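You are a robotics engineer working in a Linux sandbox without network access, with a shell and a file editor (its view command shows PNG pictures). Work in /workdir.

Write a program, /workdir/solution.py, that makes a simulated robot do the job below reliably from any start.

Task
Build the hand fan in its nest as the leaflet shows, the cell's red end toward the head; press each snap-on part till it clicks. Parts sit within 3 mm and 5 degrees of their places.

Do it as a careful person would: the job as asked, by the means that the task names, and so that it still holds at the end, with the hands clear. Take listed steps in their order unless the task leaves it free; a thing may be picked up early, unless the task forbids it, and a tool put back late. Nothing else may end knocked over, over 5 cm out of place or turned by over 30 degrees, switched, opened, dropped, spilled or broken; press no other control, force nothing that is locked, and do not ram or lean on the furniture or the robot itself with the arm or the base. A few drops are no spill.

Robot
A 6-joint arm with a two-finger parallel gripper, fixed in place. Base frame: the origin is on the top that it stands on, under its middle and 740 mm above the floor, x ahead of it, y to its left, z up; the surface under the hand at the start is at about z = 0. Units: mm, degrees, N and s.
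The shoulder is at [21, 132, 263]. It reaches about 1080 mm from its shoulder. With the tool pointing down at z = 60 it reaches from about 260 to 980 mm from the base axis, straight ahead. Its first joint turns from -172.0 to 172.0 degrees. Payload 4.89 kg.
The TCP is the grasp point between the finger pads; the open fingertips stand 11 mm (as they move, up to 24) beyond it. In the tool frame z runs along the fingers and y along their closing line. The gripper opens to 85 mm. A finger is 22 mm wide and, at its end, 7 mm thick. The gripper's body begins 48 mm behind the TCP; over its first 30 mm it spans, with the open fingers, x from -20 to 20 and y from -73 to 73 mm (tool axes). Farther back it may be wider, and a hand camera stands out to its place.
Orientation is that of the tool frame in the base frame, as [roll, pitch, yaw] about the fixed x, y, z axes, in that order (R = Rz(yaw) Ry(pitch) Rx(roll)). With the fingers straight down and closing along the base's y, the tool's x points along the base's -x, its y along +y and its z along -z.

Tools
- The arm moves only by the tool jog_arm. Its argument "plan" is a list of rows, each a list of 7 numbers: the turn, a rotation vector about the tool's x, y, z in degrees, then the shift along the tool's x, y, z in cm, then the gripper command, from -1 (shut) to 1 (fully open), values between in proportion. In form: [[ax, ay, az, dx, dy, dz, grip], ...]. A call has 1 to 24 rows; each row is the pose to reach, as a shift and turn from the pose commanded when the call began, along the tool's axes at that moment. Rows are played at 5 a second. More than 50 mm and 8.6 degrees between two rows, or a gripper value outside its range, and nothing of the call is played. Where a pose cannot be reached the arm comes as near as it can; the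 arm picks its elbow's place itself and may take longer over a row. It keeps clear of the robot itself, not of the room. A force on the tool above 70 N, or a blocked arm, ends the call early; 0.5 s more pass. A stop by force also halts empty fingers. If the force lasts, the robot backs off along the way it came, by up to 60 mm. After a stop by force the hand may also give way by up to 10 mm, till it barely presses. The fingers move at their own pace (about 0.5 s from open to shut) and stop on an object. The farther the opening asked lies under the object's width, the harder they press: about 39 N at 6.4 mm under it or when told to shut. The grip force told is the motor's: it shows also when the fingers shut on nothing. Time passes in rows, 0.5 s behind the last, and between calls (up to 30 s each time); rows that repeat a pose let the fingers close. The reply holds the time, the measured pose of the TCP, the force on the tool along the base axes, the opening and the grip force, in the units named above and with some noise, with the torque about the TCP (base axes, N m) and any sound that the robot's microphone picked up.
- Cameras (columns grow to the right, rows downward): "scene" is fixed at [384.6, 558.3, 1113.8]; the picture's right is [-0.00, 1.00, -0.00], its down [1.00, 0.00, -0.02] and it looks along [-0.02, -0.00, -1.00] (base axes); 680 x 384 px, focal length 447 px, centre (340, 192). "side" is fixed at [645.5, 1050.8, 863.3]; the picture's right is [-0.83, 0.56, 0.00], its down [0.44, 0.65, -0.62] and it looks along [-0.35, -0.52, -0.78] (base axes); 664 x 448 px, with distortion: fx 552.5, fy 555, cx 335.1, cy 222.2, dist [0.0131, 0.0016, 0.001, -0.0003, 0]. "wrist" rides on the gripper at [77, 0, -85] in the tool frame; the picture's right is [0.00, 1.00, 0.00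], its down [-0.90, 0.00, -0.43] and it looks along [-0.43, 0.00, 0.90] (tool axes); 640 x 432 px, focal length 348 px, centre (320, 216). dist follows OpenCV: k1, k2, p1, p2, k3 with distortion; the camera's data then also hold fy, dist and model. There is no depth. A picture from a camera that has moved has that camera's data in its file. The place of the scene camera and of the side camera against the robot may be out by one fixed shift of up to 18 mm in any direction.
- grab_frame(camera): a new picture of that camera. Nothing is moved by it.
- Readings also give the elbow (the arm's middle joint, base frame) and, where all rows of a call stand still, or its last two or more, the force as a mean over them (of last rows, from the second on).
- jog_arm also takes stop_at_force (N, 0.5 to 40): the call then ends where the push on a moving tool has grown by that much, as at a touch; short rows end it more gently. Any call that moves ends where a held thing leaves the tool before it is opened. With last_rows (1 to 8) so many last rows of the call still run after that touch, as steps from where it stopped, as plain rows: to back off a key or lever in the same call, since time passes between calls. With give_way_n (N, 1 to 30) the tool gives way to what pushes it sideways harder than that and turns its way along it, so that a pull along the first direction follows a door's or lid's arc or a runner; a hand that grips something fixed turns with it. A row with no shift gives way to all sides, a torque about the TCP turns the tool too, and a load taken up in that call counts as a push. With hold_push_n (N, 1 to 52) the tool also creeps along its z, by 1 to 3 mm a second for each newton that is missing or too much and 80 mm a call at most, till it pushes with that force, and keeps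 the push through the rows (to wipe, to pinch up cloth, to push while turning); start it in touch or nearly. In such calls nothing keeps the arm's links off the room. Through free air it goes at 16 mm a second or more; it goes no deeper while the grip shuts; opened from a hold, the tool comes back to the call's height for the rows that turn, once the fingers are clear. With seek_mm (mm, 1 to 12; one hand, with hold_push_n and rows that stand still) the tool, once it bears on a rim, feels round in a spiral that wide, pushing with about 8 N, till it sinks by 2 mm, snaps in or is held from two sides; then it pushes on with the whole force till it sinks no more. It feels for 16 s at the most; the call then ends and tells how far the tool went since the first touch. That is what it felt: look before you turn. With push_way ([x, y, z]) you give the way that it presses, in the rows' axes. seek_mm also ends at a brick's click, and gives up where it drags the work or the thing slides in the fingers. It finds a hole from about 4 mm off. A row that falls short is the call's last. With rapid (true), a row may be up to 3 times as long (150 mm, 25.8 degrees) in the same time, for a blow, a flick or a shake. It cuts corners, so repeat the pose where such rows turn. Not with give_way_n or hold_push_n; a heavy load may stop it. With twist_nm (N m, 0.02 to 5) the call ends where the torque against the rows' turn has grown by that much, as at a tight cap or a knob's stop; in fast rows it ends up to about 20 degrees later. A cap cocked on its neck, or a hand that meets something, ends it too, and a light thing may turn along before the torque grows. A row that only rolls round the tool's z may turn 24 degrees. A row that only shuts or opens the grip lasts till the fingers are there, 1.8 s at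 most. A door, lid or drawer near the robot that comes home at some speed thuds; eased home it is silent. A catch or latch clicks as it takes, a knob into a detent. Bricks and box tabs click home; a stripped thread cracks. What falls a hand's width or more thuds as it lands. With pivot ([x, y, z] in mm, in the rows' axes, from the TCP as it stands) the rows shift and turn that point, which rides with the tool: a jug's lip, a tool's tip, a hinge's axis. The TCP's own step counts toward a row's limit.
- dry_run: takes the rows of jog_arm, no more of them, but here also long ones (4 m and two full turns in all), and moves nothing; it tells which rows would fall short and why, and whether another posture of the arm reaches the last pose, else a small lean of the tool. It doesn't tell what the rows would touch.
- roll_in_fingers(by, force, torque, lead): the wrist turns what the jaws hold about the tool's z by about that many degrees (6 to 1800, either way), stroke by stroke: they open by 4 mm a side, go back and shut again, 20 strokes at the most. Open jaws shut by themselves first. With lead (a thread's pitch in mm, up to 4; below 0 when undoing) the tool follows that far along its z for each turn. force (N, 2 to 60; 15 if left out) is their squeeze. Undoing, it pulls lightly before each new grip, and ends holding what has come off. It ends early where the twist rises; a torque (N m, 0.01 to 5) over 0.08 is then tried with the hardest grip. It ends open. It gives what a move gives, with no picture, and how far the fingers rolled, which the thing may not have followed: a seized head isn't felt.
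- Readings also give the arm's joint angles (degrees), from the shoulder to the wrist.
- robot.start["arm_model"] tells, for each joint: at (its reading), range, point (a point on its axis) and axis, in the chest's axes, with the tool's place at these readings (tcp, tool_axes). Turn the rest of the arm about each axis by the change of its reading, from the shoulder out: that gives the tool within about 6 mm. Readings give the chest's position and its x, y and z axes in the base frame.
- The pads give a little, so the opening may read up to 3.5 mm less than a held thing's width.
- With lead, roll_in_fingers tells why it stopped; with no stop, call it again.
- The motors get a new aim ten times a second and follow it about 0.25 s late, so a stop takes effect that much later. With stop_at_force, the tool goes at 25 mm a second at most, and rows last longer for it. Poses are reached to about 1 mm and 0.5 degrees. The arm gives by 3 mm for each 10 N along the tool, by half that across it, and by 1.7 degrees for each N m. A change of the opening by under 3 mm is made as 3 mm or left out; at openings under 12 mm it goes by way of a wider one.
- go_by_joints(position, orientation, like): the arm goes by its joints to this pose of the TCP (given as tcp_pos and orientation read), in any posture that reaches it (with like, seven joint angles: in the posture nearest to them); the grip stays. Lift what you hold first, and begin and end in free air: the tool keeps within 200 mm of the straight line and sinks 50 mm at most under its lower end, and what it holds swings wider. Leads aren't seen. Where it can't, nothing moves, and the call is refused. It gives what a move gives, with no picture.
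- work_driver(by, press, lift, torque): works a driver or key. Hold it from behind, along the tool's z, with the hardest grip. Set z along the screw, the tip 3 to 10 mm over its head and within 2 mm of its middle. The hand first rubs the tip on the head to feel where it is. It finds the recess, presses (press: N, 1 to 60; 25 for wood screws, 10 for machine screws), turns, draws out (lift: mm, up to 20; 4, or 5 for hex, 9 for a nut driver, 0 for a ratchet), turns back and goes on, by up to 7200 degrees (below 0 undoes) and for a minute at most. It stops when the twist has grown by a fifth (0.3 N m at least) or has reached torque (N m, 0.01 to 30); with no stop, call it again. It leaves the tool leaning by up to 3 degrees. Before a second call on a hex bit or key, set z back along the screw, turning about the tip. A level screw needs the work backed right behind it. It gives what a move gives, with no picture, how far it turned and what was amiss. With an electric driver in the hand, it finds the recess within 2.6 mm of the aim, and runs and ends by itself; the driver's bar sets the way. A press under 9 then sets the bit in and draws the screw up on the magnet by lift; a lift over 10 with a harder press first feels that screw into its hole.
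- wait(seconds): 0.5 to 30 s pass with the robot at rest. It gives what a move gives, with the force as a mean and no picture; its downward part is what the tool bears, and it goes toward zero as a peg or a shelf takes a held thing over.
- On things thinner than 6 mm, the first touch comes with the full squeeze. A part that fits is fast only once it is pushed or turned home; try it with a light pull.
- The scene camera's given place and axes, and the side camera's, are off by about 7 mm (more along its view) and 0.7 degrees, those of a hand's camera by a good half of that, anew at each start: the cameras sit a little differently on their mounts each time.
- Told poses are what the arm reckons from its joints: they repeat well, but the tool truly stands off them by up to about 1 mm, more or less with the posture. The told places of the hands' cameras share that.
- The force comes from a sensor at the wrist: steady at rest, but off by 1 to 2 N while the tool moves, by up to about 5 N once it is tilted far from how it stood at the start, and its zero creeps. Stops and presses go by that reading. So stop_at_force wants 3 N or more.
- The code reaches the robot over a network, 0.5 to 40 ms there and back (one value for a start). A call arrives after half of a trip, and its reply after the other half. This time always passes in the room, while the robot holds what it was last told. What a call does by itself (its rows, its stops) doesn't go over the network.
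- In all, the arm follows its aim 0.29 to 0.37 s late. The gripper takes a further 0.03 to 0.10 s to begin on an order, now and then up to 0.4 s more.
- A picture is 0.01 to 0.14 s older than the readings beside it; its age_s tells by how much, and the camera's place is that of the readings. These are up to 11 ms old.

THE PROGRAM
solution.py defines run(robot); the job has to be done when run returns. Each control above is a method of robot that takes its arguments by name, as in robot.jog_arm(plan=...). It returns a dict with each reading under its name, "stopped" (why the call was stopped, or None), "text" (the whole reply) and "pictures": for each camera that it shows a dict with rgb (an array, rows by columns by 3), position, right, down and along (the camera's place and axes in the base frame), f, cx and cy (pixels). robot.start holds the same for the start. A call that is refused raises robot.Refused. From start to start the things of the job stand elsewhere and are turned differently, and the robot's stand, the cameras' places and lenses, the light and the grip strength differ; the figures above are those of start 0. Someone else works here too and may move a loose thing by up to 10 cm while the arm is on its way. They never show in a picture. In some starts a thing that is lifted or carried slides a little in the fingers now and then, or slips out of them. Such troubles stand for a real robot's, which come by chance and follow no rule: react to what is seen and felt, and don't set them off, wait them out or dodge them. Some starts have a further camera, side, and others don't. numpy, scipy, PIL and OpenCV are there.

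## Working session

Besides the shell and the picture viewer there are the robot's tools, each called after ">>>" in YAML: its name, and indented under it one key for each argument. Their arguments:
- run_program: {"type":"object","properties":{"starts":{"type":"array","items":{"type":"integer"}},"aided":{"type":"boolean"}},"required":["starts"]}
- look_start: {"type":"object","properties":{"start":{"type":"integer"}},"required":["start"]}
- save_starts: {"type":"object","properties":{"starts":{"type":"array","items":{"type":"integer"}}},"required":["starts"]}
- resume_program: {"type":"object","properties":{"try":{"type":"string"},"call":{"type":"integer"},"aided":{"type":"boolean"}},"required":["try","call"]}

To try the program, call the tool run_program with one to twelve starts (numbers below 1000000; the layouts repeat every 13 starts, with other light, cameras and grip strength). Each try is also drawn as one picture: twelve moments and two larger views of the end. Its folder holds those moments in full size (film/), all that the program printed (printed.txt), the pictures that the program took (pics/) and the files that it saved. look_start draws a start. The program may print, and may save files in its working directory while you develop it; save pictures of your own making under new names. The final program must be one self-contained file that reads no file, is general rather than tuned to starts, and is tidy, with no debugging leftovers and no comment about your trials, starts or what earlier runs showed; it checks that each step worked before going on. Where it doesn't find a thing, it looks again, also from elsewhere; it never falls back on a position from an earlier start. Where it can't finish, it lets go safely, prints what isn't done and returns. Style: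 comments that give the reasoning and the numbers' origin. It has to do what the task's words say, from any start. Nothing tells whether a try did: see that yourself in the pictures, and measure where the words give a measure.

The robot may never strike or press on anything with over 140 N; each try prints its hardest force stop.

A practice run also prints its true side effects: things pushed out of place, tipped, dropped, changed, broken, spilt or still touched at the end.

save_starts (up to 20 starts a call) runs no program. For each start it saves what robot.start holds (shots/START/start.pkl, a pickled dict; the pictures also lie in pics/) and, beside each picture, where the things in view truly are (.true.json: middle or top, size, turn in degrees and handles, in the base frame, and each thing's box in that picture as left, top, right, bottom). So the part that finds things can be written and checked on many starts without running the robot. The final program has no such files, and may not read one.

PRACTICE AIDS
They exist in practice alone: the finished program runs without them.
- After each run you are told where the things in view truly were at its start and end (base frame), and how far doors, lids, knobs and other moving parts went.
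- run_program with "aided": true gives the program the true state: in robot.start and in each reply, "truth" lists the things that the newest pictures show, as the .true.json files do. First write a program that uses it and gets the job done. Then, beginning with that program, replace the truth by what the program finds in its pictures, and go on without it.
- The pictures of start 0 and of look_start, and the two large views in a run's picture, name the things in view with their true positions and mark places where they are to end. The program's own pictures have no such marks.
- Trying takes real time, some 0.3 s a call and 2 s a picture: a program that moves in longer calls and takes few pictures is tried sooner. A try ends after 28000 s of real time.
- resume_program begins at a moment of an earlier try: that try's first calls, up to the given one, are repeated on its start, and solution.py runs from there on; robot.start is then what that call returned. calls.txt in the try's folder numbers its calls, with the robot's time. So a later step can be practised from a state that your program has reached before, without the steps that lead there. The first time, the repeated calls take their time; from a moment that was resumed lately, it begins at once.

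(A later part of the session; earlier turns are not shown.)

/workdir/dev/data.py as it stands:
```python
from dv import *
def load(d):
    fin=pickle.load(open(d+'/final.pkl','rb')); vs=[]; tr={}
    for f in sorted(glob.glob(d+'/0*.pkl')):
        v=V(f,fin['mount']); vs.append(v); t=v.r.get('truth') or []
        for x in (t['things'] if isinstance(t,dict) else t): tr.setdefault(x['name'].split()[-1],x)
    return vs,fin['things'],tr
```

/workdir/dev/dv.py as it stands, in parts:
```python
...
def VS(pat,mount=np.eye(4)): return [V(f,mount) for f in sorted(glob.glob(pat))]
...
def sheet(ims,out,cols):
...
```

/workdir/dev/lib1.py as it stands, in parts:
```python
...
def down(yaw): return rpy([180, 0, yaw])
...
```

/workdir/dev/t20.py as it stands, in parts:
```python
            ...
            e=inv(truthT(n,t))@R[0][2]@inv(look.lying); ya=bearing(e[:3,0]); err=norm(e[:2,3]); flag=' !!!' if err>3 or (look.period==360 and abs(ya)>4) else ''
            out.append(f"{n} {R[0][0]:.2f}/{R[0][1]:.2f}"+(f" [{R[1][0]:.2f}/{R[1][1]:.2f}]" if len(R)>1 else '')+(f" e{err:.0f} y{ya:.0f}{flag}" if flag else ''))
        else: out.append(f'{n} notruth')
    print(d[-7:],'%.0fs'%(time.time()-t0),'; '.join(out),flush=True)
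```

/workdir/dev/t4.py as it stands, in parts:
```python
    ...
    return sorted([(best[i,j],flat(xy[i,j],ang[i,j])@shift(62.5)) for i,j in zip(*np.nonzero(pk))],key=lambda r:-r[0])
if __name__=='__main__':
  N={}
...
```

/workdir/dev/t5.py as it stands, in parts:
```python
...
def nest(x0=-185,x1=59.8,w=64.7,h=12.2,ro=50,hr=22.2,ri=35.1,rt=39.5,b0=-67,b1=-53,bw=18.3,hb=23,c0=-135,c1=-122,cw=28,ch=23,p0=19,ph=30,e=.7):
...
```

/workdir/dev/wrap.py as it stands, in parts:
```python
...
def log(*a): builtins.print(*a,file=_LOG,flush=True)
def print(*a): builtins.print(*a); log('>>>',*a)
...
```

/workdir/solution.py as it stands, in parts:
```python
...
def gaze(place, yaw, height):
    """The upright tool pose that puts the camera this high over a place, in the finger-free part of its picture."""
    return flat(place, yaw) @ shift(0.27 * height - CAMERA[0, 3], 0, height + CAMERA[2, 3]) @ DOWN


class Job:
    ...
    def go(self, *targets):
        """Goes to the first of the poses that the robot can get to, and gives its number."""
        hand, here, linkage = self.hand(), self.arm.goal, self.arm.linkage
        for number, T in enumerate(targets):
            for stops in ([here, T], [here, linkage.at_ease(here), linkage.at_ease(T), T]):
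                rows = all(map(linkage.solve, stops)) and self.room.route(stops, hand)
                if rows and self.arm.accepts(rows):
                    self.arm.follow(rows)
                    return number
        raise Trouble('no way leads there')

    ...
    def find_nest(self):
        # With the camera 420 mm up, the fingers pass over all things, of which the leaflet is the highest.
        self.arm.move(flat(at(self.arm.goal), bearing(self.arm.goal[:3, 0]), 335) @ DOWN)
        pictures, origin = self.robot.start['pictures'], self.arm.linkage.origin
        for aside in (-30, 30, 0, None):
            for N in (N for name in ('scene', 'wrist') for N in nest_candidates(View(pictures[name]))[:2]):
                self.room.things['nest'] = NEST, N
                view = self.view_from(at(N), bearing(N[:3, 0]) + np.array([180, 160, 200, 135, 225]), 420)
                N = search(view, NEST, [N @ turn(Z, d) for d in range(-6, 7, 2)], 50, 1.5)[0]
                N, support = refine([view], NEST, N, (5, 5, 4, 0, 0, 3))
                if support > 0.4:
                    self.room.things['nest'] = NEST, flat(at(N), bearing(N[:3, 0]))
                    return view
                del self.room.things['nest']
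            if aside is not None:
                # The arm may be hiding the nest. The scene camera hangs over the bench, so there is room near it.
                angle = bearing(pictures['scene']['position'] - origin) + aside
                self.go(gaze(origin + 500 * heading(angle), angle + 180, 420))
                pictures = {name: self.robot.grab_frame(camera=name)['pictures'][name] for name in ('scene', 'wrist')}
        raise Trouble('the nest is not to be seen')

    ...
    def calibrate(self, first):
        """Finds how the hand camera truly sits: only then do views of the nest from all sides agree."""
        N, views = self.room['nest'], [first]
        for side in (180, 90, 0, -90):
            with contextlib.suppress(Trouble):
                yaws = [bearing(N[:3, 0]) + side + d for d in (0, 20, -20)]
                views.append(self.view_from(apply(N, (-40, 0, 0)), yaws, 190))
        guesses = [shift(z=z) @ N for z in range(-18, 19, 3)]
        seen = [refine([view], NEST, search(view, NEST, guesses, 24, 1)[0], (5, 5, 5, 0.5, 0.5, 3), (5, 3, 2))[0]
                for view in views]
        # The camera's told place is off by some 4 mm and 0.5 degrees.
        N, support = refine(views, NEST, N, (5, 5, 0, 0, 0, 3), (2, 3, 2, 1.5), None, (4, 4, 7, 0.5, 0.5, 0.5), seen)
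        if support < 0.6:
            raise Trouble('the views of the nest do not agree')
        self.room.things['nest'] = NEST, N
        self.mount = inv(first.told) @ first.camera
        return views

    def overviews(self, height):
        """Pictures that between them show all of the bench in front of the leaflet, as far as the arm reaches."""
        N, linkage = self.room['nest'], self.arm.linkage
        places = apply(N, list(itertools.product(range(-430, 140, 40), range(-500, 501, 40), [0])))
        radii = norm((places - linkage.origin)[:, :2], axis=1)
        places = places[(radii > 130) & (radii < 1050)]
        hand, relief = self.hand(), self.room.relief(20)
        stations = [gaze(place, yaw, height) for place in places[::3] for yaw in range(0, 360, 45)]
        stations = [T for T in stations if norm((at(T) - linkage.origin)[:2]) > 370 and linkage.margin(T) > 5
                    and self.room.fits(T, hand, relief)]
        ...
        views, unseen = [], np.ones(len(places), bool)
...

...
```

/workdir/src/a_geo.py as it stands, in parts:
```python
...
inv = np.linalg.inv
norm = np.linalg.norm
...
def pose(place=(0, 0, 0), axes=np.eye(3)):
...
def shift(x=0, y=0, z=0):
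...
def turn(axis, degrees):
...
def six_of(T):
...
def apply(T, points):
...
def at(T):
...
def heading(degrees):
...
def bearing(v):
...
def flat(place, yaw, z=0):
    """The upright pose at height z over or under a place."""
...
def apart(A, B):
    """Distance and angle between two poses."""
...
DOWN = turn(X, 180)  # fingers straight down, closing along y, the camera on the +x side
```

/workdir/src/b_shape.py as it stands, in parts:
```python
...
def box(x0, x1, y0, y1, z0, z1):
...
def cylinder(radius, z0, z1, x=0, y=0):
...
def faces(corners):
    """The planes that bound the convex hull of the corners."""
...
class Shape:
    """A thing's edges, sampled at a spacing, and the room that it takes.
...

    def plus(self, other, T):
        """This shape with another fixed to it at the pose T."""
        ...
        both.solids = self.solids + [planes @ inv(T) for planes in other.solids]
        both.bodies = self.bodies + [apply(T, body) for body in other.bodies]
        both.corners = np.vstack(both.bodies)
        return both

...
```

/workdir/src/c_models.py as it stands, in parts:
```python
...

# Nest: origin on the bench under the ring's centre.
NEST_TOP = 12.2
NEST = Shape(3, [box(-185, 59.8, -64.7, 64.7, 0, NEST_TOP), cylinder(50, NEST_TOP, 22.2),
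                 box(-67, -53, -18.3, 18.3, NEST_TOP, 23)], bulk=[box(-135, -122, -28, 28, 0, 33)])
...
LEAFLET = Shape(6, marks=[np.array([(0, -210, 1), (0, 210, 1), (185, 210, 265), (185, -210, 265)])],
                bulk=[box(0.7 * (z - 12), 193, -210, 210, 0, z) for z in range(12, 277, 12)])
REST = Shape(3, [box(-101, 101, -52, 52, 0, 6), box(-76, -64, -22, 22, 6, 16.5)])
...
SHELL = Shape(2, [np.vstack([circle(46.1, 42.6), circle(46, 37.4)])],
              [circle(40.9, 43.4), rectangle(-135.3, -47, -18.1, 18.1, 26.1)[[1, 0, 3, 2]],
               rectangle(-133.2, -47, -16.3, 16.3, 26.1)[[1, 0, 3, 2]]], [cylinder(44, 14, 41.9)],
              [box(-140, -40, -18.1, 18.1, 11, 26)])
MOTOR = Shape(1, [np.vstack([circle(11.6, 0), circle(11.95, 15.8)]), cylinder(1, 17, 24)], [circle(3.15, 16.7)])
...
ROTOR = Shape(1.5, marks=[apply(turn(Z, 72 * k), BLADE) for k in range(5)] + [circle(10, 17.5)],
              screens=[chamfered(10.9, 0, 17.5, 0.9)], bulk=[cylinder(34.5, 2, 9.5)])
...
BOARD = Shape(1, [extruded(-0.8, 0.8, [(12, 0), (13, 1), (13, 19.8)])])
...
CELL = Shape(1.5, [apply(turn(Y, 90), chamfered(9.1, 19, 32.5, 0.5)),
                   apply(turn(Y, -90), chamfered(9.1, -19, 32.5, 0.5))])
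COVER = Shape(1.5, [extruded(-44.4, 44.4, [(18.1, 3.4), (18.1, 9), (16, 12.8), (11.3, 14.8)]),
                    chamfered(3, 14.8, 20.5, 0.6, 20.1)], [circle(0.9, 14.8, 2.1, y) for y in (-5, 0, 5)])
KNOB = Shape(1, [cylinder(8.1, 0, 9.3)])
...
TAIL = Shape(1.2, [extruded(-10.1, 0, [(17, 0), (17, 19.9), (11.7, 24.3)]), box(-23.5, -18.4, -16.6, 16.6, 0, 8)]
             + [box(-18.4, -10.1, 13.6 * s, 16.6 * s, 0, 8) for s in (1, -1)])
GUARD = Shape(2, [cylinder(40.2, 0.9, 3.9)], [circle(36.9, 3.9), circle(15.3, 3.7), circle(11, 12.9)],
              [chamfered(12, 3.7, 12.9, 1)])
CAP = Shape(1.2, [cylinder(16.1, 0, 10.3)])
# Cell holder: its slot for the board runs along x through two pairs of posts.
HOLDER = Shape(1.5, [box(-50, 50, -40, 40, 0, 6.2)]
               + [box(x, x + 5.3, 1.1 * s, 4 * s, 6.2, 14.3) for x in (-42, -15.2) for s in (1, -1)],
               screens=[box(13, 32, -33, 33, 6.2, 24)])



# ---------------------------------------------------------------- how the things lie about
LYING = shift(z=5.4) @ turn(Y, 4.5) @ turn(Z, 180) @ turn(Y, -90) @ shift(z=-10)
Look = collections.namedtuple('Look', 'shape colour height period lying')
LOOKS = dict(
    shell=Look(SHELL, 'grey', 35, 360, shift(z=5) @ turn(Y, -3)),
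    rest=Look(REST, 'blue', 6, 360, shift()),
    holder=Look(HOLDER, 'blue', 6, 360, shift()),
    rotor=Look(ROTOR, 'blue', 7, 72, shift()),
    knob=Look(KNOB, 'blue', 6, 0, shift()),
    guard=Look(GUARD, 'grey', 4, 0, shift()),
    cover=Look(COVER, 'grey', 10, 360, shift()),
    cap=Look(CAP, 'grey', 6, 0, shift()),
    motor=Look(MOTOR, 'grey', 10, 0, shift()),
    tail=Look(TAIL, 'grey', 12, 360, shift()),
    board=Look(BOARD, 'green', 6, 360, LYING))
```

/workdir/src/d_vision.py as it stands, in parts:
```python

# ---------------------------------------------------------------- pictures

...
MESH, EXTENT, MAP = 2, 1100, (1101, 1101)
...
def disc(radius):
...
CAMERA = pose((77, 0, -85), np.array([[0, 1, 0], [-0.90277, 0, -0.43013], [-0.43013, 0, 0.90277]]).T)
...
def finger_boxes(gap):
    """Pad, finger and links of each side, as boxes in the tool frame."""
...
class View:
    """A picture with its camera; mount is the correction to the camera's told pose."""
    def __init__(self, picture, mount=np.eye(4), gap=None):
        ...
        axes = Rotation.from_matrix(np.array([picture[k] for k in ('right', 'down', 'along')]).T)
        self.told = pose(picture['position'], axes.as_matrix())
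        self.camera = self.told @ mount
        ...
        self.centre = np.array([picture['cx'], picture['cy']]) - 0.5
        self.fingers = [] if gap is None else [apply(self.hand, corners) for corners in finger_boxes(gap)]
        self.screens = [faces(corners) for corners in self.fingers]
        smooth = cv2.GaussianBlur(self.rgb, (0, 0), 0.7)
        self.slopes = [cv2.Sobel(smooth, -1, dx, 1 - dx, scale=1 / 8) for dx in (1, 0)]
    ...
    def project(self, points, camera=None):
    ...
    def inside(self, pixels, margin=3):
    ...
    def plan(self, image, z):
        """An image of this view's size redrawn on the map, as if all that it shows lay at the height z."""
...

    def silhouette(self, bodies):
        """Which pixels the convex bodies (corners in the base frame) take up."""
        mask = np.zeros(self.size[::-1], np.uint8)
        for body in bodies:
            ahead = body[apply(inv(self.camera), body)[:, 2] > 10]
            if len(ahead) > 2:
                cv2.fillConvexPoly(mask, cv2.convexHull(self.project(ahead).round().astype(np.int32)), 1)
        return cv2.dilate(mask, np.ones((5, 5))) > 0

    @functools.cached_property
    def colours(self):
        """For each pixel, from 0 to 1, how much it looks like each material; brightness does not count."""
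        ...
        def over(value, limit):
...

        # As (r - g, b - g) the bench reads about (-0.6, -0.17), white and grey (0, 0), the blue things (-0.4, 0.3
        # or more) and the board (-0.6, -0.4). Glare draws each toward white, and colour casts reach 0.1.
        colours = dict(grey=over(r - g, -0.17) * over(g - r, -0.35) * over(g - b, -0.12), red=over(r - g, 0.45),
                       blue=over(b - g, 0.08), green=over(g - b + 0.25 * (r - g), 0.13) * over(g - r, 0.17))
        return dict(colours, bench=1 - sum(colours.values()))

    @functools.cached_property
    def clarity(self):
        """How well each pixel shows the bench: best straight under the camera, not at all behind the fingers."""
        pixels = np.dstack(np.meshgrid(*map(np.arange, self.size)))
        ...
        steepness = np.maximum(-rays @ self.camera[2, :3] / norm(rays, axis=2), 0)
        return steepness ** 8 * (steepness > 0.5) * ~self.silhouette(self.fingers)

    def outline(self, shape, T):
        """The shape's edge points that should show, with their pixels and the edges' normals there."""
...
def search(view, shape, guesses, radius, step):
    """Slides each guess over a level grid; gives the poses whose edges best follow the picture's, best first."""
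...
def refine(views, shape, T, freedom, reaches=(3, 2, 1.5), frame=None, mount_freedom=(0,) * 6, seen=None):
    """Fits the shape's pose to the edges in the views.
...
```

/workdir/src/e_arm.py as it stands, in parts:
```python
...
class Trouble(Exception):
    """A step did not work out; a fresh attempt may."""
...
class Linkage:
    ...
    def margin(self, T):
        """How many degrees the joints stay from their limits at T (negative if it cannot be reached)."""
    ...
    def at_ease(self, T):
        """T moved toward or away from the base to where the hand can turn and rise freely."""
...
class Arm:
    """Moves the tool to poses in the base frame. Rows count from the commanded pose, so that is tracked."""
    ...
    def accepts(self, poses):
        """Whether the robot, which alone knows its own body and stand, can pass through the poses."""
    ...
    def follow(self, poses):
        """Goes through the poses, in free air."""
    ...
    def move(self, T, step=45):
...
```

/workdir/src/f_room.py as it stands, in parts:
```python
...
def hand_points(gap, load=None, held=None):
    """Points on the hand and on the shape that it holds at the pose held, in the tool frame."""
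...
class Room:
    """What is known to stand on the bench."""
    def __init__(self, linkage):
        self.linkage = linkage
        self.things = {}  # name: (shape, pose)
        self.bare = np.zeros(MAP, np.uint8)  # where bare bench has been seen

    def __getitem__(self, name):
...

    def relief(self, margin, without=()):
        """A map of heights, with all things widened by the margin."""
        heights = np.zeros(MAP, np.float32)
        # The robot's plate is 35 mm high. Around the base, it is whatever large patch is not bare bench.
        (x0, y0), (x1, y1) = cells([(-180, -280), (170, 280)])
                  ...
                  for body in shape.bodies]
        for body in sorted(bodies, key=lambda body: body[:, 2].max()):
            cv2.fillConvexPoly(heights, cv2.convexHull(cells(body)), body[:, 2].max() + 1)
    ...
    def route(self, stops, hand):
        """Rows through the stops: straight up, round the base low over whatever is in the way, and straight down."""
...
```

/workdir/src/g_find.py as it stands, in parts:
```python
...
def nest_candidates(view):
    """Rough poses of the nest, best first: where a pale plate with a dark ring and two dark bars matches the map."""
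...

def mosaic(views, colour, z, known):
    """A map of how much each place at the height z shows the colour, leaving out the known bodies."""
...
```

```bash
cd /workdir && cp -r src old/src2 && python3 - <<'E'
import re
s=open('src/c_models.py').read()
s=s.replace("""# Nest: origin on the bench under the ring's centre.
""","""# The robot's own slab, pedestal and pole, in the base frame.
STAND = Shape(50, [box(-110, 150, -215, 130, 68, 104), cylinder(100, 0, 68, 30), cylinder(30, 104, 700, -70, -170)])
# Nest: origin on the bench under the ring's centre.
""")
s=s[:s.index("# Cell holder:")]+'''# Cell holder: its slot for the board runs along x through two pairs of posts.
HOLDER = Shape(1.5, [box(-50, 50, -40, 40, 0, 6.2)]
               + [box(x, x + 5.3, 1.1 * s, 4 * s, 6.2, 14.3) for x in (-42, -15.2) for s in (1, -1)])
SLOT = shift(-26, 0, 6.2)

# How the loose things lie about: their colour and the height at which most of it shows, the turn after which they
# look the same (0: any), and their pose over a level frame on the bench. The board lies on its components.
Look = collections.namedtuple('Look', 'shape colour height period lying')
LOOKS = dict(
    shell=Look(SHELL, 'grey', 33, 360, shift(z=2) @ turn(Y, -2)),
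    rest=Look(REST, 'blue', 6, 360, shift()),
    holder=Look(HOLDER, 'blue', 6, 360, shift()),
    cell=Look(CELL, 'sleeve', 17, 360, shift(z=9.2)),
    rotor=Look(ROTOR, 'blue', 7, 72, shift()),
    knob=Look(KNOB, 'blue', 6, 0, shift()),
    guard=Look(GUARD, 'grey', 4, 0, shift()),
    cover=Look(COVER, 'grey', 10, 360, shift()),
    cap=Look(CAP, 'grey', 6, 0, shift()),
    motor=Look(MOTOR, 'grey', 10, 0, shift()),
    tail=Look(TAIL, 'grey', 12, 360, shift()),
    board=Look(BOARD, 'green', 6, 360, shift(z=5.4) @ turn(Y, 4.5) @ turn(Z, 180) @ turn(Y, -90) @ shift(z=-10)))

# The parts in the leaflet's order. x, tips: where on the part the fingertips go, so that they stay clear of the
# shell; width: what the pads hold there; seat: the part's pose in the shell (for the shell, over the nest's
# plate); mouth: its height where it first comes near anything on the way down.
Part = collections.namedtuple('Part', 'x tips width seat mouth')
PARTS = dict(
    shell=Part(-85, 13, 36.2, shift(), 22),
    motor=Part(0, 7, 24, shift(0, 0, 4.8), 11),
    rotor=Part(0, 9.5, 21.8, shift(0, 0, 20.8), 32),
    board=Part(-5, 13.5, 26, shift(-53.9, 0, 12.6), 26),
    cell=Part(0, -2, 18.2, shift(-96.5, 0, 21.5), 33),
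    cover=Part(0, 2.5, 36.2, shift(-91.3, 0, 22), 31),
    knob=Part(0, 2.5, 16.2, shift(-71.2, 0, 35.3), 43),
    tail=Part(-12, 4, 34, shift(-136, 0, 10.5), 37),
    guard=Part(0, 5.5, 24, shift(0, 0, 38.8), 44),
    cap=Part(0, 2.5, 32.2, shift(0, 0, 41.5), 52))
'''
open('src/c_models.py','w').write(s)

s=open('src/d_vision.py').read()
s=s.replace("""        self.fingers = [] if gap is None else [apply(self.hand, corners) for corners in finger_boxes(gap)]
        self.screens = [faces(corners) for corners in self.fingers]
""","""        self.robot = STAND.bodies + ([] if gap is None else [apply(self.hand, body) for body in finger_boxes(gap)])
        self.screens = [faces(body) for body in self.robot]
""")
s=s.replace("not at all behind the fingers","not at all behind the robot").replace("~self.silhouette(self.fingers)","~self.silhouette(self.robot)")
s=s.replace("""        return dict(colours, bench=1 - sum(colours.values()))
""","""        return dict(colours, sleeve=colours['red'] + colours['green'])
""")
s=s.replace('''    def outline(self, shape, T):''','''    def tint(self, bodies, colour):
        """The share of the bodies' silhouette that has the colour, as far as the robot leaves it in sight."""
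        mask = self.silhouette(bodies, 1) & ~self.silhouette(self.robot)
        return self.colours[colour][mask].sum() / (mask.sum() + 10)

    def outline(self, shape, T):''')
s=s.replace('''    def silhouette(self, bodies):
        """Which pixels the convex bodies (corners in the base frame) take up."""''','''    def silhouette(self, bodies, brush=5):
        """Which pixels the convex bodies (corners in the base frame) take up, painted with a brush that wide."""''').replace("cv2.dilate(mask, np.ones((5, 5)))","cv2.dilate(mask, np.ones((brush, brush)))")
s=s.replace("""            ahead = body[apply(inv(self.camera), body)[:, 2] > 10]
            if len(ahead) > 2:
                cv2.fillConvexPoly(mask, cv2.convexHull(self.project(ahead).round().astype(np.int32)), 1)
""","""            depth = apply(inv(self.camera), body)[:, 2] - 10
            ahead = body[depth > 0]
            # What reaches behind the camera is cut off 10 mm before it.
            cuts = [a + (b - a) * p / (p - q) for a, p in zip(ahead, depth[depth > 0])
                    for b, q in zip(body[depth <= 0], depth[depth <= 0])]
            if len(ahead):
                cv2.fillConvexPoly(mask, cv2.convexHull(self.project([*ahead, *cuts]).round().astype(np.int32)), 1)
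""")
open('src/d_vision.py','w').write(s)

s=open('src/b_shape.py').read()
s=s.replace("""        both.bodies = self.bodies + [apply(T, body) for body in other.bodies]
""","""        both.bodies = self.bodies + other.placed(T)
""").replace('''    def plus(self, other, T):''','''    def placed(self, T):
        return [apply(T, body) for body in self.bodies]

    def plus(self, other, T):''')
open('src/b_shape.py','w').write(s)

s=open('src/f_room.py').read()
s=s.replace("""        self.things = {}  # name: (shape, pose)
        self.bare = np.zeros(MAP, np.uint8)  # where bare bench has been seen
""","""        self.things = {'stand': (STAND, shift())}  # name: (shape, pose)
""")
a=s.index("        # The robot's plate is 35"); b=s.index("        for body in sorted(bodies")
s=s[:a]+"        bodies = self.bodies(name for name in self.things if name not in without)\n"+s[b:]
s=s.replace('''    def relief(self, margin, without=()):''','''    def bodies(self, names):
        return [body for name in names if name in self.things for body in self.things[name][0].placed(self[name])]

    def floor(self, place):
        """The height of what a thing would lie on at a place: the bench, or the plate of a fixture."""
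        for name in {'nest', 'rest', 'holder'} & set(self.things):
            plate, point = self.things[name][0].bodies[0], apply(inv(self[name]), place)
            if (plate.min(0) < point)[:2].all() and (point < plate.max(0))[:2].all():
                return plate[:, 2].max()
        return 0

    def relief(self, margin, without=()):''')
open('src/f_room.py','w').write(s)
E
cat > src/g_find.py.new <<'E'
def mosaic(views, colour, z, known):
    """A map of how much each place at the height z shows the colour, where the known bodies do not hide it."""
    weights = [view.clarity * ~view.silhouette(known) for view in views]
    total = sum(view.plan(weight * view.colours[colour], z) for view, weight in zip(views, weights))
    return total / (sum(view.plan(weight, z) for view, weight in zip(views, weights)) + 1e-4)


def candidates(patches, look):
    """Level poses at which the thing's footprint has the colour and the band around it has not, with their scores."""
    size = int(norm(look.shape.corners, axis=1).max() / MESH) + 8
    x, y, width, height = cv2.boundingRect(cv2.dilate((patches > 0.5).astype(np.uint8), np.ones((21, 21))))
    if not width:
        return []
    patches = patches[y:y + height, x:x + width]
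    yaws, scores = range(0, look.period or 1, 12), []
    for yaw in yaws:
        footprint = np.zeros((2 * size + 1,) * 2, np.float32)
        for body in look.shape.placed(turn(Z, yaw) @ look.lying):
            cv2.fillConvexPoly(footprint, cv2.convexHull((body[:, :2] / MESH + size).round().astype(np.int32)), 1)
        band = cv2.dilate(footprint, disc(10)) - cv2.dilate(footprint, disc(2))
        scores.append(cv2.filter2D(patches, -1, footprint / footprint.sum() - band / band.sum(),
                                   borderType=cv2.BORDER_CONSTANT))
    best, which = np.max(scores, axis=0), np.argmax(scores, axis=0)
    peaks = np.argwhere((best == cv2.dilate(best, np.ones((17, 17)))) & (best > 0.25))
    return [(best[tuple(peak)], flat(MESH * (peak[::-1] + (x, y)) - EXTENT, yaws[which[tuple(peak)]]))
            for peak in sorted(peaks, key=lambda peak: -best[tuple(peak)])]


def best_views(views, shape, T):
    """The one or two views that show most of the shape from nearest by."""
    def quality(view):
        corners = view.project(apply(T, shape.corners))
        columns, rows = corners[view.inside(corners)].astype(int).T
        return (view.clarity[rows, columns] ** 0.3).sum() / norm(at(view.camera) - at(T))

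    views = sorted(views, key=quality, reverse=True)[:2]
    return [view for view in views if quality(view) >= 0.4 * quality(views[0])]


def measure(views, look, T, radius, swivel):
    """Fits a thing that lies within a radius and a swivel of the pose T; gives its pose and the support."""
    F = T @ inv(look.lying)
    yaws = range(-swivel, swivel + 1, 3) if look.period else (0,)
    if look.shape is SHELL:
        # The shell may lie on the bench, on its rest or half on each; the other things lie level.
        attitudes = [shift(z=z) @ turn(Y, pitch) for z in (-3, 0, 3) for pitch in (-4, 0, 4)]
        freedom, tried = (4, 4, 3, 3, 3, 4), 4
    else:
        attitudes, freedom, tried = [shift()], (4, 4, 0.15, 0, 0, 4 * bool(look.period)), 1
    guesses = [F @ turn(Z, yaw) @ attitude @ look.lying for yaw in yaws for attitude in attitudes]
    fits = [refine(views, look.shape, S, freedom, (4, 3, 2, 1.5), S @ inv(look.lying))
            for S in search(views[0], look.shape, guesses, radius, 0.8)[:tried]]
    return max(fits, key=lambda fit: fit[1], default=(T, 0))


def identify(views, look, F):
    """Fits a thing at a candidate's level pose, whose colour patch does not tell which end is which."""
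    views = best_views(views, look.shape, F @ look.lying)
    ends = [F @ turn(Z, end) @ look.lying for end in ((0, 180) if look.period == 360 else (0,))]
    if look.shape is CELL:
        ends = [max(ends, key=lambda T: views[0].tint(CELL.placed(T)[:1], 'red'))]
    return max((measure(views, look, T, 10, 12) for T in ends), key=lambda fit: fit[1])
E
python3 - <<'E'
s=open('/workdir/src/g_find.py').read()
s=s[:s.index('def mosaic')]+open('/workdir/src/g_find.py.new').read()
open('/workdir/src/g_find.py','w').write(s)
E
rm src/g_find.py.new
cat > src/h_job.py <<'E'

def gaze(place, yaw, height):
    """The upright tool pose that puts the camera this high over a place, in the finger-free part of its picture."""
    return flat(place, yaw) @ shift(0.27 * height - CAMERA[0, 3], 0, height + CAMERA[2, 3]) @ DOWN


class Surveyor:
    """Takes the hand camera about and keeps the room's list of things up to date."""

    def __init__(self, robot):
        self.robot, self.arm = robot, Arm(robot)
        self.room = Room(self.arm.linkage)
        self.mount = np.eye(4)
        self.loose = list(LOOKS)  # the things that lie about
        self.lost = {}  # name: where a thing was when it went missing

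    def look(self):
        return View(self.robot.grab_frame(camera='wrist')['pictures']['wrist'], self.mount, self.arm.gap)

    def hand(self):
        return hand_points(max(self.arm.gap, self.arm.opening))

    def reach(self, T, onward=()):
        """Goes to T if the robot can get there and on through the onward poses; True if so."""
        hand, here, linkage = self.hand(), self.arm.goal, self.arm.linkage
        for stops in ([here, T], [here, linkage.at_ease(here), linkage.at_ease(T), T]):
            rows = all(map(linkage.solve, stops)) and self.room.route(stops, hand)
            if rows and self.arm.accepts([*rows, *onward]):
                self.arm.follow(rows)
                return True
        return False

    def go(self, *targets):
        """Goes to the first of the poses that the robot can get to, and gives its number."""
        for number, T in enumerate(targets):
            if self.reach(T):
                return number
        raise Trouble('no way leads there')

    def view_from(self, place, yaws, height):
        hand, relief = self.hand(), self.room.relief(20)
        self.go(*[T for T in (gaze(place, yaw, height) for yaw in yaws) if self.room.fits(T, hand, relief)])
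        return self.look()

    def find_nest(self):
        # With the camera 420 mm up, the fingers pass over all things, of which the leaflet is the highest.
        self.arm.move(flat(at(self.arm.goal), bearing(self.arm.goal[:3, 0]), 335) @ DOWN)
        pictures, origin = self.robot.start['pictures'], self.arm.linkage.origin
        for aside in (-30, 30, 0, None):
            for N in (N for name in ('scene', 'wrist') for N in nest_candidates(View(pictures[name]))[:2]):
                self.room.things['nest'] = NEST, N
                view = self.view_from(at(N), bearing(N[:3, 0]) + np.array([180, 160, 200, 135, 225]), 420)
                N = search(view, NEST, [N @ turn(Z, d) for d in range(-6, 7, 2)], 50, 1.5)[0]
                N, support = refine([view], NEST, N, (5, 5, 4, 0, 0, 3))
                if support > 0.4:
                    self.room.things['nest'] = NEST, flat(at(N), bearing(N[:3, 0]))
                    return view
                del self.room.things['nest']
            if aside is not None:
                # The arm may be hiding the nest. The scene camera hangs over the bench, so there is room near it.
                angle = bearing(pictures['scene']['position'] - origin) + aside
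                self.go(gaze(origin + 500 * heading(angle), angle + 180, 420))
                pictures = {name: self.robot.grab_frame(camera=name)['pictures'][name] for name in ('scene', 'wrist')}
        raise Trouble('the nest is not to be seen')

    def find_leaflet(self, view):
        guesses = [self.room['nest'] @ shift(110, y) @ turn(Z, yaw) for y in range(-210, 211, 70)
                   for yaw in range(-12, 13)]
        L, support = refine([view], LEAFLET, search(view, LEAFLET, guesses, 70, 2)[0], (5, 5, 0, 0, 0, 3))
        self.room.things['leaflet'] = LEAFLET, L

    def calibrate(self, first):
        """Finds how the hand camera truly sits: only then do views of the nest from all sides agree."""
        N, views = self.room['nest'], [first]
        for side in (180, 90, 0, -90):
            with contextlib.suppress(Trouble):
                yaws = [bearing(N[:3, 0]) + side + d for d in (0, 20, -20)]
                views.append(self.view_from(apply(N, (-40, 0, 0)), yaws, 190))
        guesses = [shift(z=z) @ N for z in range(-18, 19, 3)]
        seen = [refine([view], NEST, search(view, NEST, guesses, 24, 1)[0], (5, 5, 5, 0.5, 0.5, 3), (5, 3, 2))[0]
                for view in views]
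        # The camera's told place is off by some 4 mm and 0.5 degrees.
        N, support = refine(views, NEST, N, (5, 5, 0, 0, 0, 3), (2, 3, 2, 1.5), None, (4, 4, 7, 0.5, 0.5, 0.5), seen)
        if support < 0.6:
            raise Trouble('the views of the nest do not agree')
        self.room.things['nest'] = NEST, N
        self.mount = inv(first.told) @ first.camera
        return views

    def overviews(self, height):
        """Pictures that between them show all of the bench in front of the leaflet, as far as the arm reaches."""
        N, linkage = self.room['nest'], self.arm.linkage
        places = apply(N, list(itertools.product(range(-430, 140, 40), range(-500, 501, 40), [0])))
        radii = norm((places - linkage.origin)[:, :2], axis=1)
        places = places[(radii > 130) & (radii < 1050)]
        hand, relief = self.hand(), self.room.relief(20)
        stations = [gaze(place, yaw, height) for place in places[::3] for yaw in range(0, 360, 45)]
        stations = [T for T in stations if norm((at(T) - linkage.origin)[:2]) > 370 and linkage.margin(T) > 5
                    and self.room.fits(T, hand, relief)]
        # The fingers leave the picture free down to a little under its middle; a border keeps whole parts inside.
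        lens = View(self.robot.start['pictures']['wrist'])
        pixels = np.array([lens.project(places, T @ CAMERA) for T in stations])
        shows = lens.inside(pixels, 35) & (pixels[..., 1] < lens.centre[1] + 0.13 * lens.focal[1])
        views, unseen = [], np.ones(len(places), bool)
        while (shows & unseen).sum(1).max() > 4:
            travel = [norm(at(T) - at(self.arm.goal)) + 2 * apart(T, self.arm.goal)[1] for T in stations]
            best = np.argsort(np.divide(travel, 60) - (shows & unseen).sum(1) - 99 * (shows & unseen).any(1))[:12]
            unseen &= ~shows[best[self.go(*(stations[k] for k in best))]]
            views.append(self.look())
        return views

    def find(self, name, views):
        """Looks for a loose thing in the views and enters it in the room; True if it was found."""
        look, room = LOOKS[name], self.room
        room.things.pop(name, None)
        alike = [other for other in LOOKS if LOOKS[other].colour == look.colour or other == 'cell']
        patches = mosaic(views, look.colour, look.height, room.bodies(['leaflet', 'nest', 'fan', *alike]))
        fits = []
        for score, F in candidates(patches, look):
            x, y, _ = apply(inv(room['nest']), at(F))
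            if -480 < x < 250 and abs(y) < 620 and len(fits) < 4:
                floor = room.floor(at(F)) if name in PARTS and name != 'shell' else 0
                T, support = identify(views, look, shift(z=floor) @ F)
                fits.append((score * support, T))
        merit, T = max(fits, key=lambda fit: fit[0], default=(0, None))
        if merit > 0.2:
            room.things[name] = look.shape, T
        return merit > 0.2

    def find_all(self, views):
        for name in self.loose:
            self.room.things.pop(name, None)
        for name in self.loose:
            self.find(name, views)

    def survey(self):
        view = self.find_nest()
        self.find_leaflet(view)
        views = self.calibrate(view)
        self.find_leaflet(view)
        self.find_all(views + self.overviews(360))

    def locate(self, name):
        """Makes sure that the room has the thing: it is sought around its last place, then all over the bench."""
        if name not in self.room.things and name in self.lost:
            place, views = self.lost.pop(name), []
            for side in (180, 0, 90, -90):
                with contextlib.suppress(Trouble):
                    yaws = bearing(place - self.arm.linkage.origin) + side + np.array([0, 25, -25])
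                    views.append(self.view_from(place, yaws, 330))
                    if self.find(name, views):
                        break
        for height in (330, 260):
            if name not in self.room.things:
                self.find_all(self.overviews(height))
        if name not in self.room.things:
            raise Trouble(f'the {name} is not to be seen')

    def lose(self, name):
        self.lost[name] = at(self.room.things.pop(name)[1])

    def sight(self, name, view, radius, swivel):
        """Measures a loose thing anew from close by."""
        look = LOOKS[name]
        T, support = measure([view], look, self.room[name], radius, swivel)
        if support < 0.4 or view.tint(look.shape.placed(T), look.colour) < 0.3:
            self.lose(name)
            raise Trouble(f'the {name} is no longer where it was seen')
        self.room.things[name] = look.shape, T
        return T
E
cat > dev/t21.py <<'E'
from data import *
import time,sys,types
TN=dict(tail='loop')
def truthT(n,t):
    c,y=t['centre'],t['yaw']
    if n=='shell': return flat(c,y+90)@shift(47.5)
    if n=='tail': return flat(c,y+90)@shift(11.7)
    if n=='board': return flat(c,y+270)
    if n=='holder': return flat(c,y)
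    return flat(c,y+90)
import dv
_id=dv.identify; L=[]
def ident(v,l,F):
    r=_id(v,l,F); L.append(r[1]); return r
dv.identify=ident
if __name__=='__main__':
  for d in sys.argv[1:]:
    vs,th,tr=load(d); t0=time.time()
    j=Surveyor.__new__(Surveyor); j.room=Room(None); j.room.things.update({'nest':(NEST,th['nest']),'leaflet':(LEAFLET,th['leaflet'])}); out=[]
    for n,look in LOOKS.items():
        L.clear()
        if not j.find(n,vs): out.append(f'{n}: NONE {np.round(L,2)}'); continue
        t=tr.get(TN.get(n,n))
        if t:
            e=inv(truthT(n,t))@j.room[n]@inv(look.lying); ya=bearing(e[:3,0]); err=norm(e[:2,3]); flag=' !!!' if err>3 or (look.period==360 and abs(ya)>4 and n!='rest') else ''
            out.append(f"{n} {max(L):.2f}"+(f" e{err:.0f} y{ya:.0f}{flag}" if flag else ''))
        else: out.append(f'{n} notruth')
    print(d[-7:],'%.0fs'%(time.time()-t0),'; '.join(out),flush=True)
E
cd dev && (python3 t21.py ../runs/028_start{14,16,17,19} > /tmp/a.txt & python3 t21.py ../runs/028_start{20,21,23,24} > /tmp/b.txt; wait; cat /tmp/a.txt /tmp/b.txt)
```

```text
start14 19s shell 0.89; rest 0.64; holder 0.85; cell 0.90; rotor 0.92; knob 0.85; guard 0.73; cover 0.92; cap 0.79; motor 0.67; tail 0.61; board 0.99
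start16 18s shell 0.81; rest 0.58; holder 0.80; cell 0.91; rotor 0.33; knob 0.87; guard 0.81; cover 0.97; cap 0.82; motor 0.90; tail 0.80; board 0.96
start17 18s shell 0.74; rest 0.70; holder 0.75; cell 0.83; rotor 0.88; knob 0.82; guard 0.86; cover 0.94; cap 0.86; motor 0.76; tail 0.65; board 0.99
start19 17s shell 0.83; rest 0.76; holder 0.69; cell 0.91; rotor 0.95; knob 0.92; guard 0.85; cover 0.94; cap 0.89; motor 0.65; tail 0.67; board 0.97
start20 19s shell 0.68; rest 0.85; holder 0.83; cell 0.90; rotor 0.93; knob 0.77; guard 0.71; cover 0.90; cap 0.90; motor 0.69; tail 0.61; board 0.99
start21 19s shell 0.61 e4 y-0 !!!; rest 0.68; holder 1.00 e1 y-180 !!!; cell 0.83; rotor 0.93; knob 0.83; guard 0.76; cover 0.79; cap 0.85; motor 0.66; tail 0.68; board 0.99
start23 17s shell 0.84 e4 y0 !!!; rest 0.61; holder 0.78; cell 0.85; rotor 0.91; knob 0.52; guard 0.71; cover 0.88; cap 0.99; motor 0.71; tail 0.59; board 0.96
start24 16s shell 0.65; rest 0.56; holder 0.65; cell: NONE [0.3 0.3 0.3 0.3]; rotor 0.95; knob 0.77; guard 0.73; cover 0.68; cap 0.58; motor 0.65; tail 0.63; board 0.75
```

```bash
cd /workdir/dev && cat > t22.py <<'E'
from data import *
ims=[]
for d in sys.argv[2:]:
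    vs,th,tr=load(d); t=tr[sys.argv[1]]; c=np.array(t['centre'])
    v=best_views(vs,CELL,pose(c))[0]; u=v.project(c)
    crop=lambda im: cv2.resize(cv2.getRectSubPix(im.astype(np.float32),(160,120),tuple(map(float,u))),None,fx=2,fy=2).astype(np.uint8)
    C=v.colours
    ims+= [crop(v.rgb),crop(255*np.dstack([np.maximum(C['red'],C['grey']),np.maximum(C['green'],C['grey']),np.maximum(C['blue'],C['grey'])]))]
    l=np.log(cv2.GaussianBlur(v.rgb,(0,0),.8)+5); p=l[int(u[1]),int(u[0])]; m=np.median(l.reshape(-1,3),0)
    print(d,'cell',p[0]-p[1],p[2]-p[1],'bench',m[0]-m[1],m[2]-m[1])
sheet(ims,'m1.png',4)
E
python3 t22.py cell ../runs/028_start{24,23,21,16}
```

```text
../runs/028_start24 cell -0.41493368 -0.2019887 bench -0.6043687 -0.122467995
../runs/028_start23 cell -0.48899984 -0.23843193 bench -0.6104064 -0.13764572
../runs/028_start21 cell -0.366786 -0.19961357 bench -0.5324335 -0.1535244
../runs/028_start16 cell -0.50873995 -0.2528081 bench -0.5941992 -0.16109467
```

View /workdir/dev/m1.png

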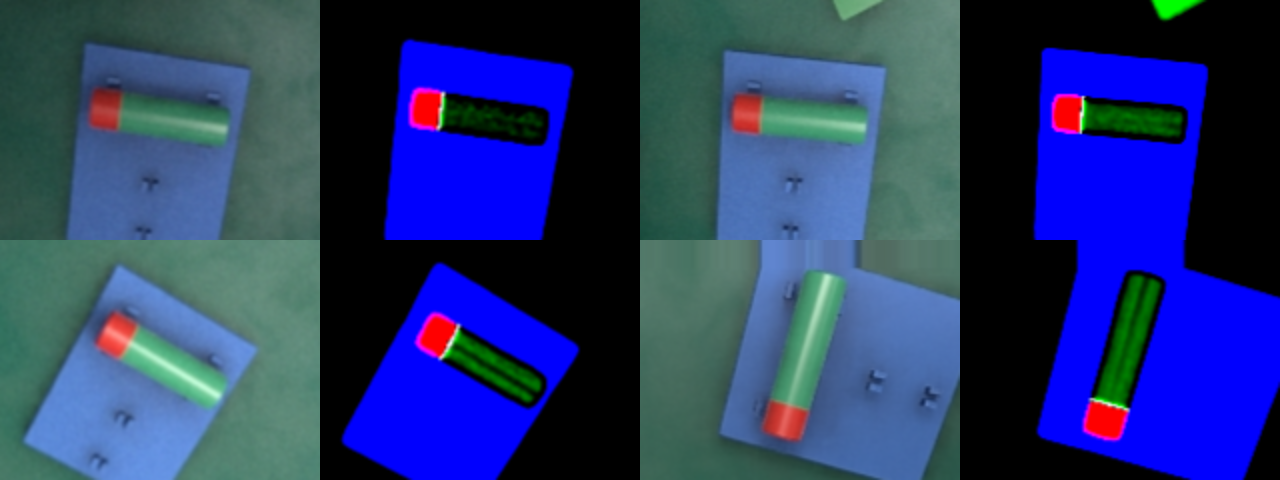

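```bash
cd /workdir/dev && python3 -c "
from data import *
for s in range(33):
    r=pickle.load(open(f'../shots/{s}/start.pkl','rb')); im=r['pictures']['wrist']['rgb'][:200].astype(np.float32)
    l=np.log(cv2.GaussianBlur(im,(0,0),.8)+5).reshape(-1,3); g=l[(l[:,1]-l[:,0]>.3)&(l[:,2]<l[:,1])]
    m=np.median(g,0); print(s,'%.2f %.2f'%(np.median(g[:,0]-g[:,1]),np.median(g[:,2]-g[:,1])),int(np.exp(m[1])),end=' | ')
print()
for d in sorted(glob.glob('../runs/028*')):
    try: vs,th,tr=load(d)
    except Exception: continue
    if len(vs)<3: continue
    v=vs[1]; l=np.log(cv2.GaussianBlur(v.rgb,(0,0),.8)+5); m=v.silhouette([apply(th['nest'],box(-115,-75,-55,55,12,12.2))]); p=l[m]
    o=d[-7:]+' plate %.2f %.2f'%(np.median(p[:,0]-p[:,1]),np.median(p[:,2]-p[:,1]))
    if 'board' in tr:
        c=np.array(tr['board']['centre'])+[0,0,2]; v=best_views(vs,KNOB,pose(c))[0]; u=v.project(c)
        if v.inside(u):
            l=np.log(cv2.GaussianBlur(v.rgb,(0,0),.8)+5); p=l[int(u[1]),int(u[0])]; o+=' board %.2f %.2f'%(p[0]-p[1],p[2]-p[1])
    print(o)
"
```

```text
0 -0.63 -0.15 106 | 1 -0.60 -0.19 88 | 2 -0.53 -0.20 138 | 3 -0.63 -0.13 104 | 4 -0.48 -0.15 128 | 5 -0.51 -0.21 90 | 6 -0.49 -0.18 114 | 7 -0.67 -0.12 93 | 8 -0.54 -0.13 104 | 9 -0.62 -0.18 95 | 10 -0.54 -0.14 110 | 11 -0.48 -0.12 99 | 12 -0.61 -0.21 88 | 13 -0.44 -0.22 121 | 14 -0.62 -0.18 85 | 15 -0.48 -0.18 125 | 16 -0.58 -0.16 104 | 17 -0.44 -0.20 127 | 18 -0.59 -0.14 109 | 19 -0.51 -0.14 101 | 20 -0.61 -0.20 104 | 21 -0.54 -0.16 144 | 22 -0.51 -0.13 128 | 23 -0.56 -0.15 100 | 24 -0.52 -0.12 95 | 25 -0.66 -0.16 77 | 26 -0.54 -0.09 117 | 27 -0.67 -0.14 87 | 28 -0.48 -0.23 111 | 29 -0.59 -0.19 106 | 30 -0.53 -0.13 117 | 31 -0.46 -0.17 135 | 32 -0.61 -0.21 84 | 
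start13 plate 0.00 -0.02 board -0.22 -0.31
start14 plate 0.04 -0.03 board -0.75 -0.49
start15 plate 0.02 -0.04 board -0.27 -0.28
start16 plate 0.02 -0.02 board -0.52 -0.37
start17 plate 0.05 -0.05 board -0.32 -0.32
start18 plate -0.00 -0.00 board -0.43 -0.28
start19 plate 0.01 -0.00 board -0.39 -0.27
start20 plate 0.01 -0.03 board -0.90 -0.57
start21 plate -0.00 -0.00 board -0.42 -0.31
start22 plate 0.01 -0.00 board -0.29 -0.21
start23 plate -0.04 0.00 board -0.43 -0.30
start24 plate 0.03 0.00 board -0.92 -0.54
```

```bash
cd /workdir && python3 - <<'E'
s=open('src/d_vision.py').read()
a=s.index("        # As (r - g, b - g) the bench"); b=s.index("    @functools.cached_property\n    def clarity")
s=s[:a]+'''        # As (r - g, b - g) the bench reads about (-0.6, -0.17), white and grey (0, 0), the blue things (-0.4, 0.3
        # or more) and the board (-0.6, -0.35). Glare draws each toward white. The board's green is only some 0.16
        # yellower than the bench's, which colour casts could undo, so it is judged against the bench.
        yellow = g - b + 0.25 * (r - g)
        bench = np.median(np.append(yellow[(g - r > 0.3) & (g > b)], 0))
        return dict(grey=over(r - g, -0.17) * over(g - r, -0.35) * over(g - b, -0.12), red=over(r - g, 0.45),
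                    blue=over(b - g, 0.08), green=over(yellow - bench, 0.09) * over(g - r, 0.17))

'''+s[b:]
open('src/d_vision.py','w').write(s)
s=open('src/c_models.py').read()
s=s.replace("cell=Look(CELL, 'sleeve', 17, 360, shift(z=9.2)),","cell=Look(CELL, 'red', 18, 360, shift(-25.75, 0, 9.2)),")
s=s.replace("and their pose over a level frame on the bench. The board lies on its components.","and their pose over a level frame on the bench. The board lies on its components.\n# The cell's sleeve is as green as the bench, so the cell is sought by its red end.")
open('src/c_models.py','w').write(s)
s=open('src/g_find.py').read()
s=s.replace('''def candidates(patches, look):''','''def coloured(look, T):
    """The bodies of a thing at the pose T that have its colour."""
    return look.shape.placed(T)[:1 if look.shape is CELL else None]


def candidates(patches, look):''').replace("for body in look.shape.placed(turn(Z, yaw) @ look.lying):","for body in coloured(look, turn(Z, yaw) @ look.lying):")
a=s.index("    ends = [F @ turn(Z, end)")
s=s[:a]+'''    if look.shape is CELL:
        return measure(views, look, F @ look.lying, 6, 180)
    ends = (0, 180) if look.period == 360 else (0,)
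    return max((measure(views, look, F @ turn(Z, end) @ look.lying, 10, 12) for end in ends), key=lambda fit: fit[1])
'''
open('src/g_find.py','w').write(s)
s=open('src/h_job.py').read()
s=s.replace("view.tint(look.shape.placed(T), look.colour)","view.tint(coloured(look, T), look.colour)")
s=s.replace("alike = [other for other in LOOKS if LOOKS[other].colour == look.colour or other == 'cell']","alike = [other for other in LOOKS if other in ('shell', 'cell') or LOOKS[other].colour == look.colour]")
open('src/h_job.py','w').write(s)
s=open('dev/t21.py').read()
s=s.replace("    if n=='holder'","    if n=='cell': return flat(c,y+90)@shift(25.75)\n    if n=='holder'")
open('dev/t21.py','w').write(s)
E
cd dev && (python3 t21.py ../runs/028_start{14,16,17,19} > /tmp/a.txt & python3 t21.py ../runs/028_start{20,21,23,24} > /tmp/b.txt; wait; cat /tmp/a.txt /tmp/b.txt)
```

```text
start14 18s shell 0.89; rest 0.64; holder 0.85; cell 0.90; rotor 0.92; knob 0.85; guard 0.73; cover 0.92; cap 0.79; motor 0.67; tail 0.61; board 0.99
start16 18s shell 0.81; rest 0.58; holder 0.80; cell 0.91; rotor 0.33; knob 0.87; guard 0.81; cover 0.97; cap 0.82; motor 0.90; tail 0.80; board 0.96
start17 19s shell 0.74; rest 0.49; holder 0.75; cell 0.86; rotor 0.88; knob 0.82; guard 0.86; cover 0.94; cap 0.86; motor 0.76; tail 0.65; board 0.99
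start19 18s shell 0.83; rest 0.76; holder 0.69; cell 0.91; rotor 0.95; knob 0.92; guard 0.85; cover 0.94; cap 0.89; motor 0.65; tail 0.67; board 0.97
start20 18s shell 0.68; rest 0.85; holder 0.83; cell 0.90; rotor 0.93; knob 0.77; guard 0.71; cover 0.90; cap 0.90; motor 0.69; tail 0.61; board 0.99
start21 19s shell 0.61 e4 y-0 !!!; rest 0.68; holder 1.00 e1 y-180 !!!; cell 0.83; rotor 0.93; knob 0.83; guard 0.76; cover 0.79; cap 0.85; motor 0.66; tail 0.68; board 0.99
start23 18s shell 0.84 e4 y0 !!!; rest 0.61; holder 0.78; cell 0.85; rotor 0.91; knob 0.52; guard 0.71; cover 0.88; cap 0.99; motor 0.71; tail 0.59; board 0.96
start24 17s shell 0.65; rest 0.56; holder 0.65; cell 0.55; rotor 0.95; knob 0.77; guard 0.73; cover 0.68; cap 0.58; motor 0.65; tail 0.63; board 0.75
```

```bash
cd /workdir/dev && python3 -c "
from data import *
for d in ['../runs/028_start14','../runs/028_start20']:
    vs,th,tr=load(d)
    print(vs[0].r.keys(), vs[0].r['text'][:300])
    for v in vs[:9]: print(six_of(inv(v.r['tcp'])@v.hand), v.r['pictures']['wrist'].get('age_s'))
for v in VS('../runs/022_start12/0*.pkl'):
    T=pose(v.r['tcp_pos'],Rotation.from_euler('xyz',v.r['orientation'],degrees=True).as_matrix()); print(v.name,six_of(inv(T)@v.hand))
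"; head -c 1500 ../runs/028_start14/calls.txt
```

```text
dict_keys(['stopped', 'text', 'taken', 'truth', 'pictures', 'finger_gap', 'mount', 'tcp', 'things']) taken
[ 0.56  0.07 -0.07  0.02  0.   -0.1 ] 0.037
[ 0.43 -0.1   0.18  0.01 -0.04 -0.06] 0.024
[ 0.15 -0.04  0.17 -0.02  0.01 -0.11] 0.02
[-0.13  0.13  0.2   0.02 -0.05 -0.03] 0.03
[ 0.47  0.6   0.07 -0.05 -0.02 -0.08] 0.042
[-0.35  0.44  0.11 -0.02 -0.04 -0.05] 0.036
[-0.13  0.53 -0.19 -0.02 -0.04 -0.06] 0.018
[-0.18 -0.53  0.17 -0.02 -0.07 -0.1 ] 0.027
[ 0.61  0.02  0.15 -0.01  0.04 -0.05] 0.037
dict_keys(['stopped', 'text', 'taken', 'truth', 'pictures', 'finger_gap', 'mount', 'tcp', 'things']) taken
[ 0.07 -0.49 -0.03  0.06 -0.05 -0.08] 0.032
[-0.38 -0.64 -0.06  0.07 -0.09 -0.09] 0.026
[-0.82  0.27 -0.21 -0.07 -0.08 -0.12] 0.029
[ 0.09  0.79  0.08 -0.06  0.06 -0.11] 0.043
[ 0.82 -0.12  0.1   0.1   0.08 -0.04] 0.047
[ 0.54  0.15 -0.26  0.1   0.03 -0.07] 0.04
[ 0.64  0.12 -0.17  0.1   0.03 -0.06] 0.049
[ 0.66  0.11  0.05  0.11  0.04 -0.05] 0.024
[-0.77  0.18 -0.1  -0.03 -0.05 -0.06] 0.031
001_guard_before [-0.55 -0.87  0.07  0.05 -0.02 -0.01]
002_guard_lifted [-0.23 -0.55 -0.01  0.04 -0.01 -0.01]
003_guard_hover [-0.95  0.35 -0.27 -0.05 -0.1  -0.04]
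004_touch [-0.9   0.76 -0.31 -0.08 -0.03 -0.  ]
005_pressed [-0.76  0.62 -0.21 -0.09 -0.13  0.01]
006_guard_after [-0.61  0.36 -0.16 -0.05 -0.07 -0.  ]
007_cap_before [-0.91  0.23 -0.02  0.01 -0.11  0.03]
008_cap_lifted [-0.85  0.39 -0.31 -0.07 -0.11  0.05]
009_cap_hover [-0.69  0.59 -0.4  -0.07 -0.05 -0.03]
010_touch [-1.05  0.3  -0.41 -0.06 -0.06  0.03]
011_pressed [-0.52  0.65 -0.06 -0.06 -0.07 -0.03]
012_cap_after [-0.74  0.77 -0.33 -0.07 -0.13 -0.  ]
1 0.8 s jog_arm
2 4.8 s dry_run
3 7.4 s jog_arm
4 7.4 s grab_frame
5 10.1 s dry_run
6 12.7 s jog_arm
7 12.7 s grab_frame
8 12.9 s dry_run
9 16.7 s jog_arm
10 16.7 s grab_frame
11 16.8 s dry_run
12 20.6 s jog_arm
13 20.6 s grab_frame
14 20.8 s dry_run
15 26.0 s jog_arm
16 29.6 s jog_arm
17 29.6 s grab_frame
18 31.2 s dry_run
19 36.4 s jog_arm
20 40.0 s jog_arm
21 40.0 s grab_frame
22 40.2 s dry_run
23 42.8 s jog_arm
24 42.8 s grab_frame
25 42.9 s dry_run
26 46.7 s jog_arm
27 46.7 s grab_frame
28 46.8 s dry_run
29 50.8 s jog_arm
30 50.8 s grab_frame
31 51.0 s dry_run
32 54.8 s jog_arm
33 54.8 s grab_frame
34 54.9 s dry_run
35 59.1 s jog_arm
36 59.1 s grab_frame
37 59.2 s dry_run
38 64.4 s jog_arm
39 68.0 s jog_arm
40 68.0 s grab_frame
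41 68.1 s dry_run
42 70.7 s jog_arm
43 70.7 s grab_frame
```

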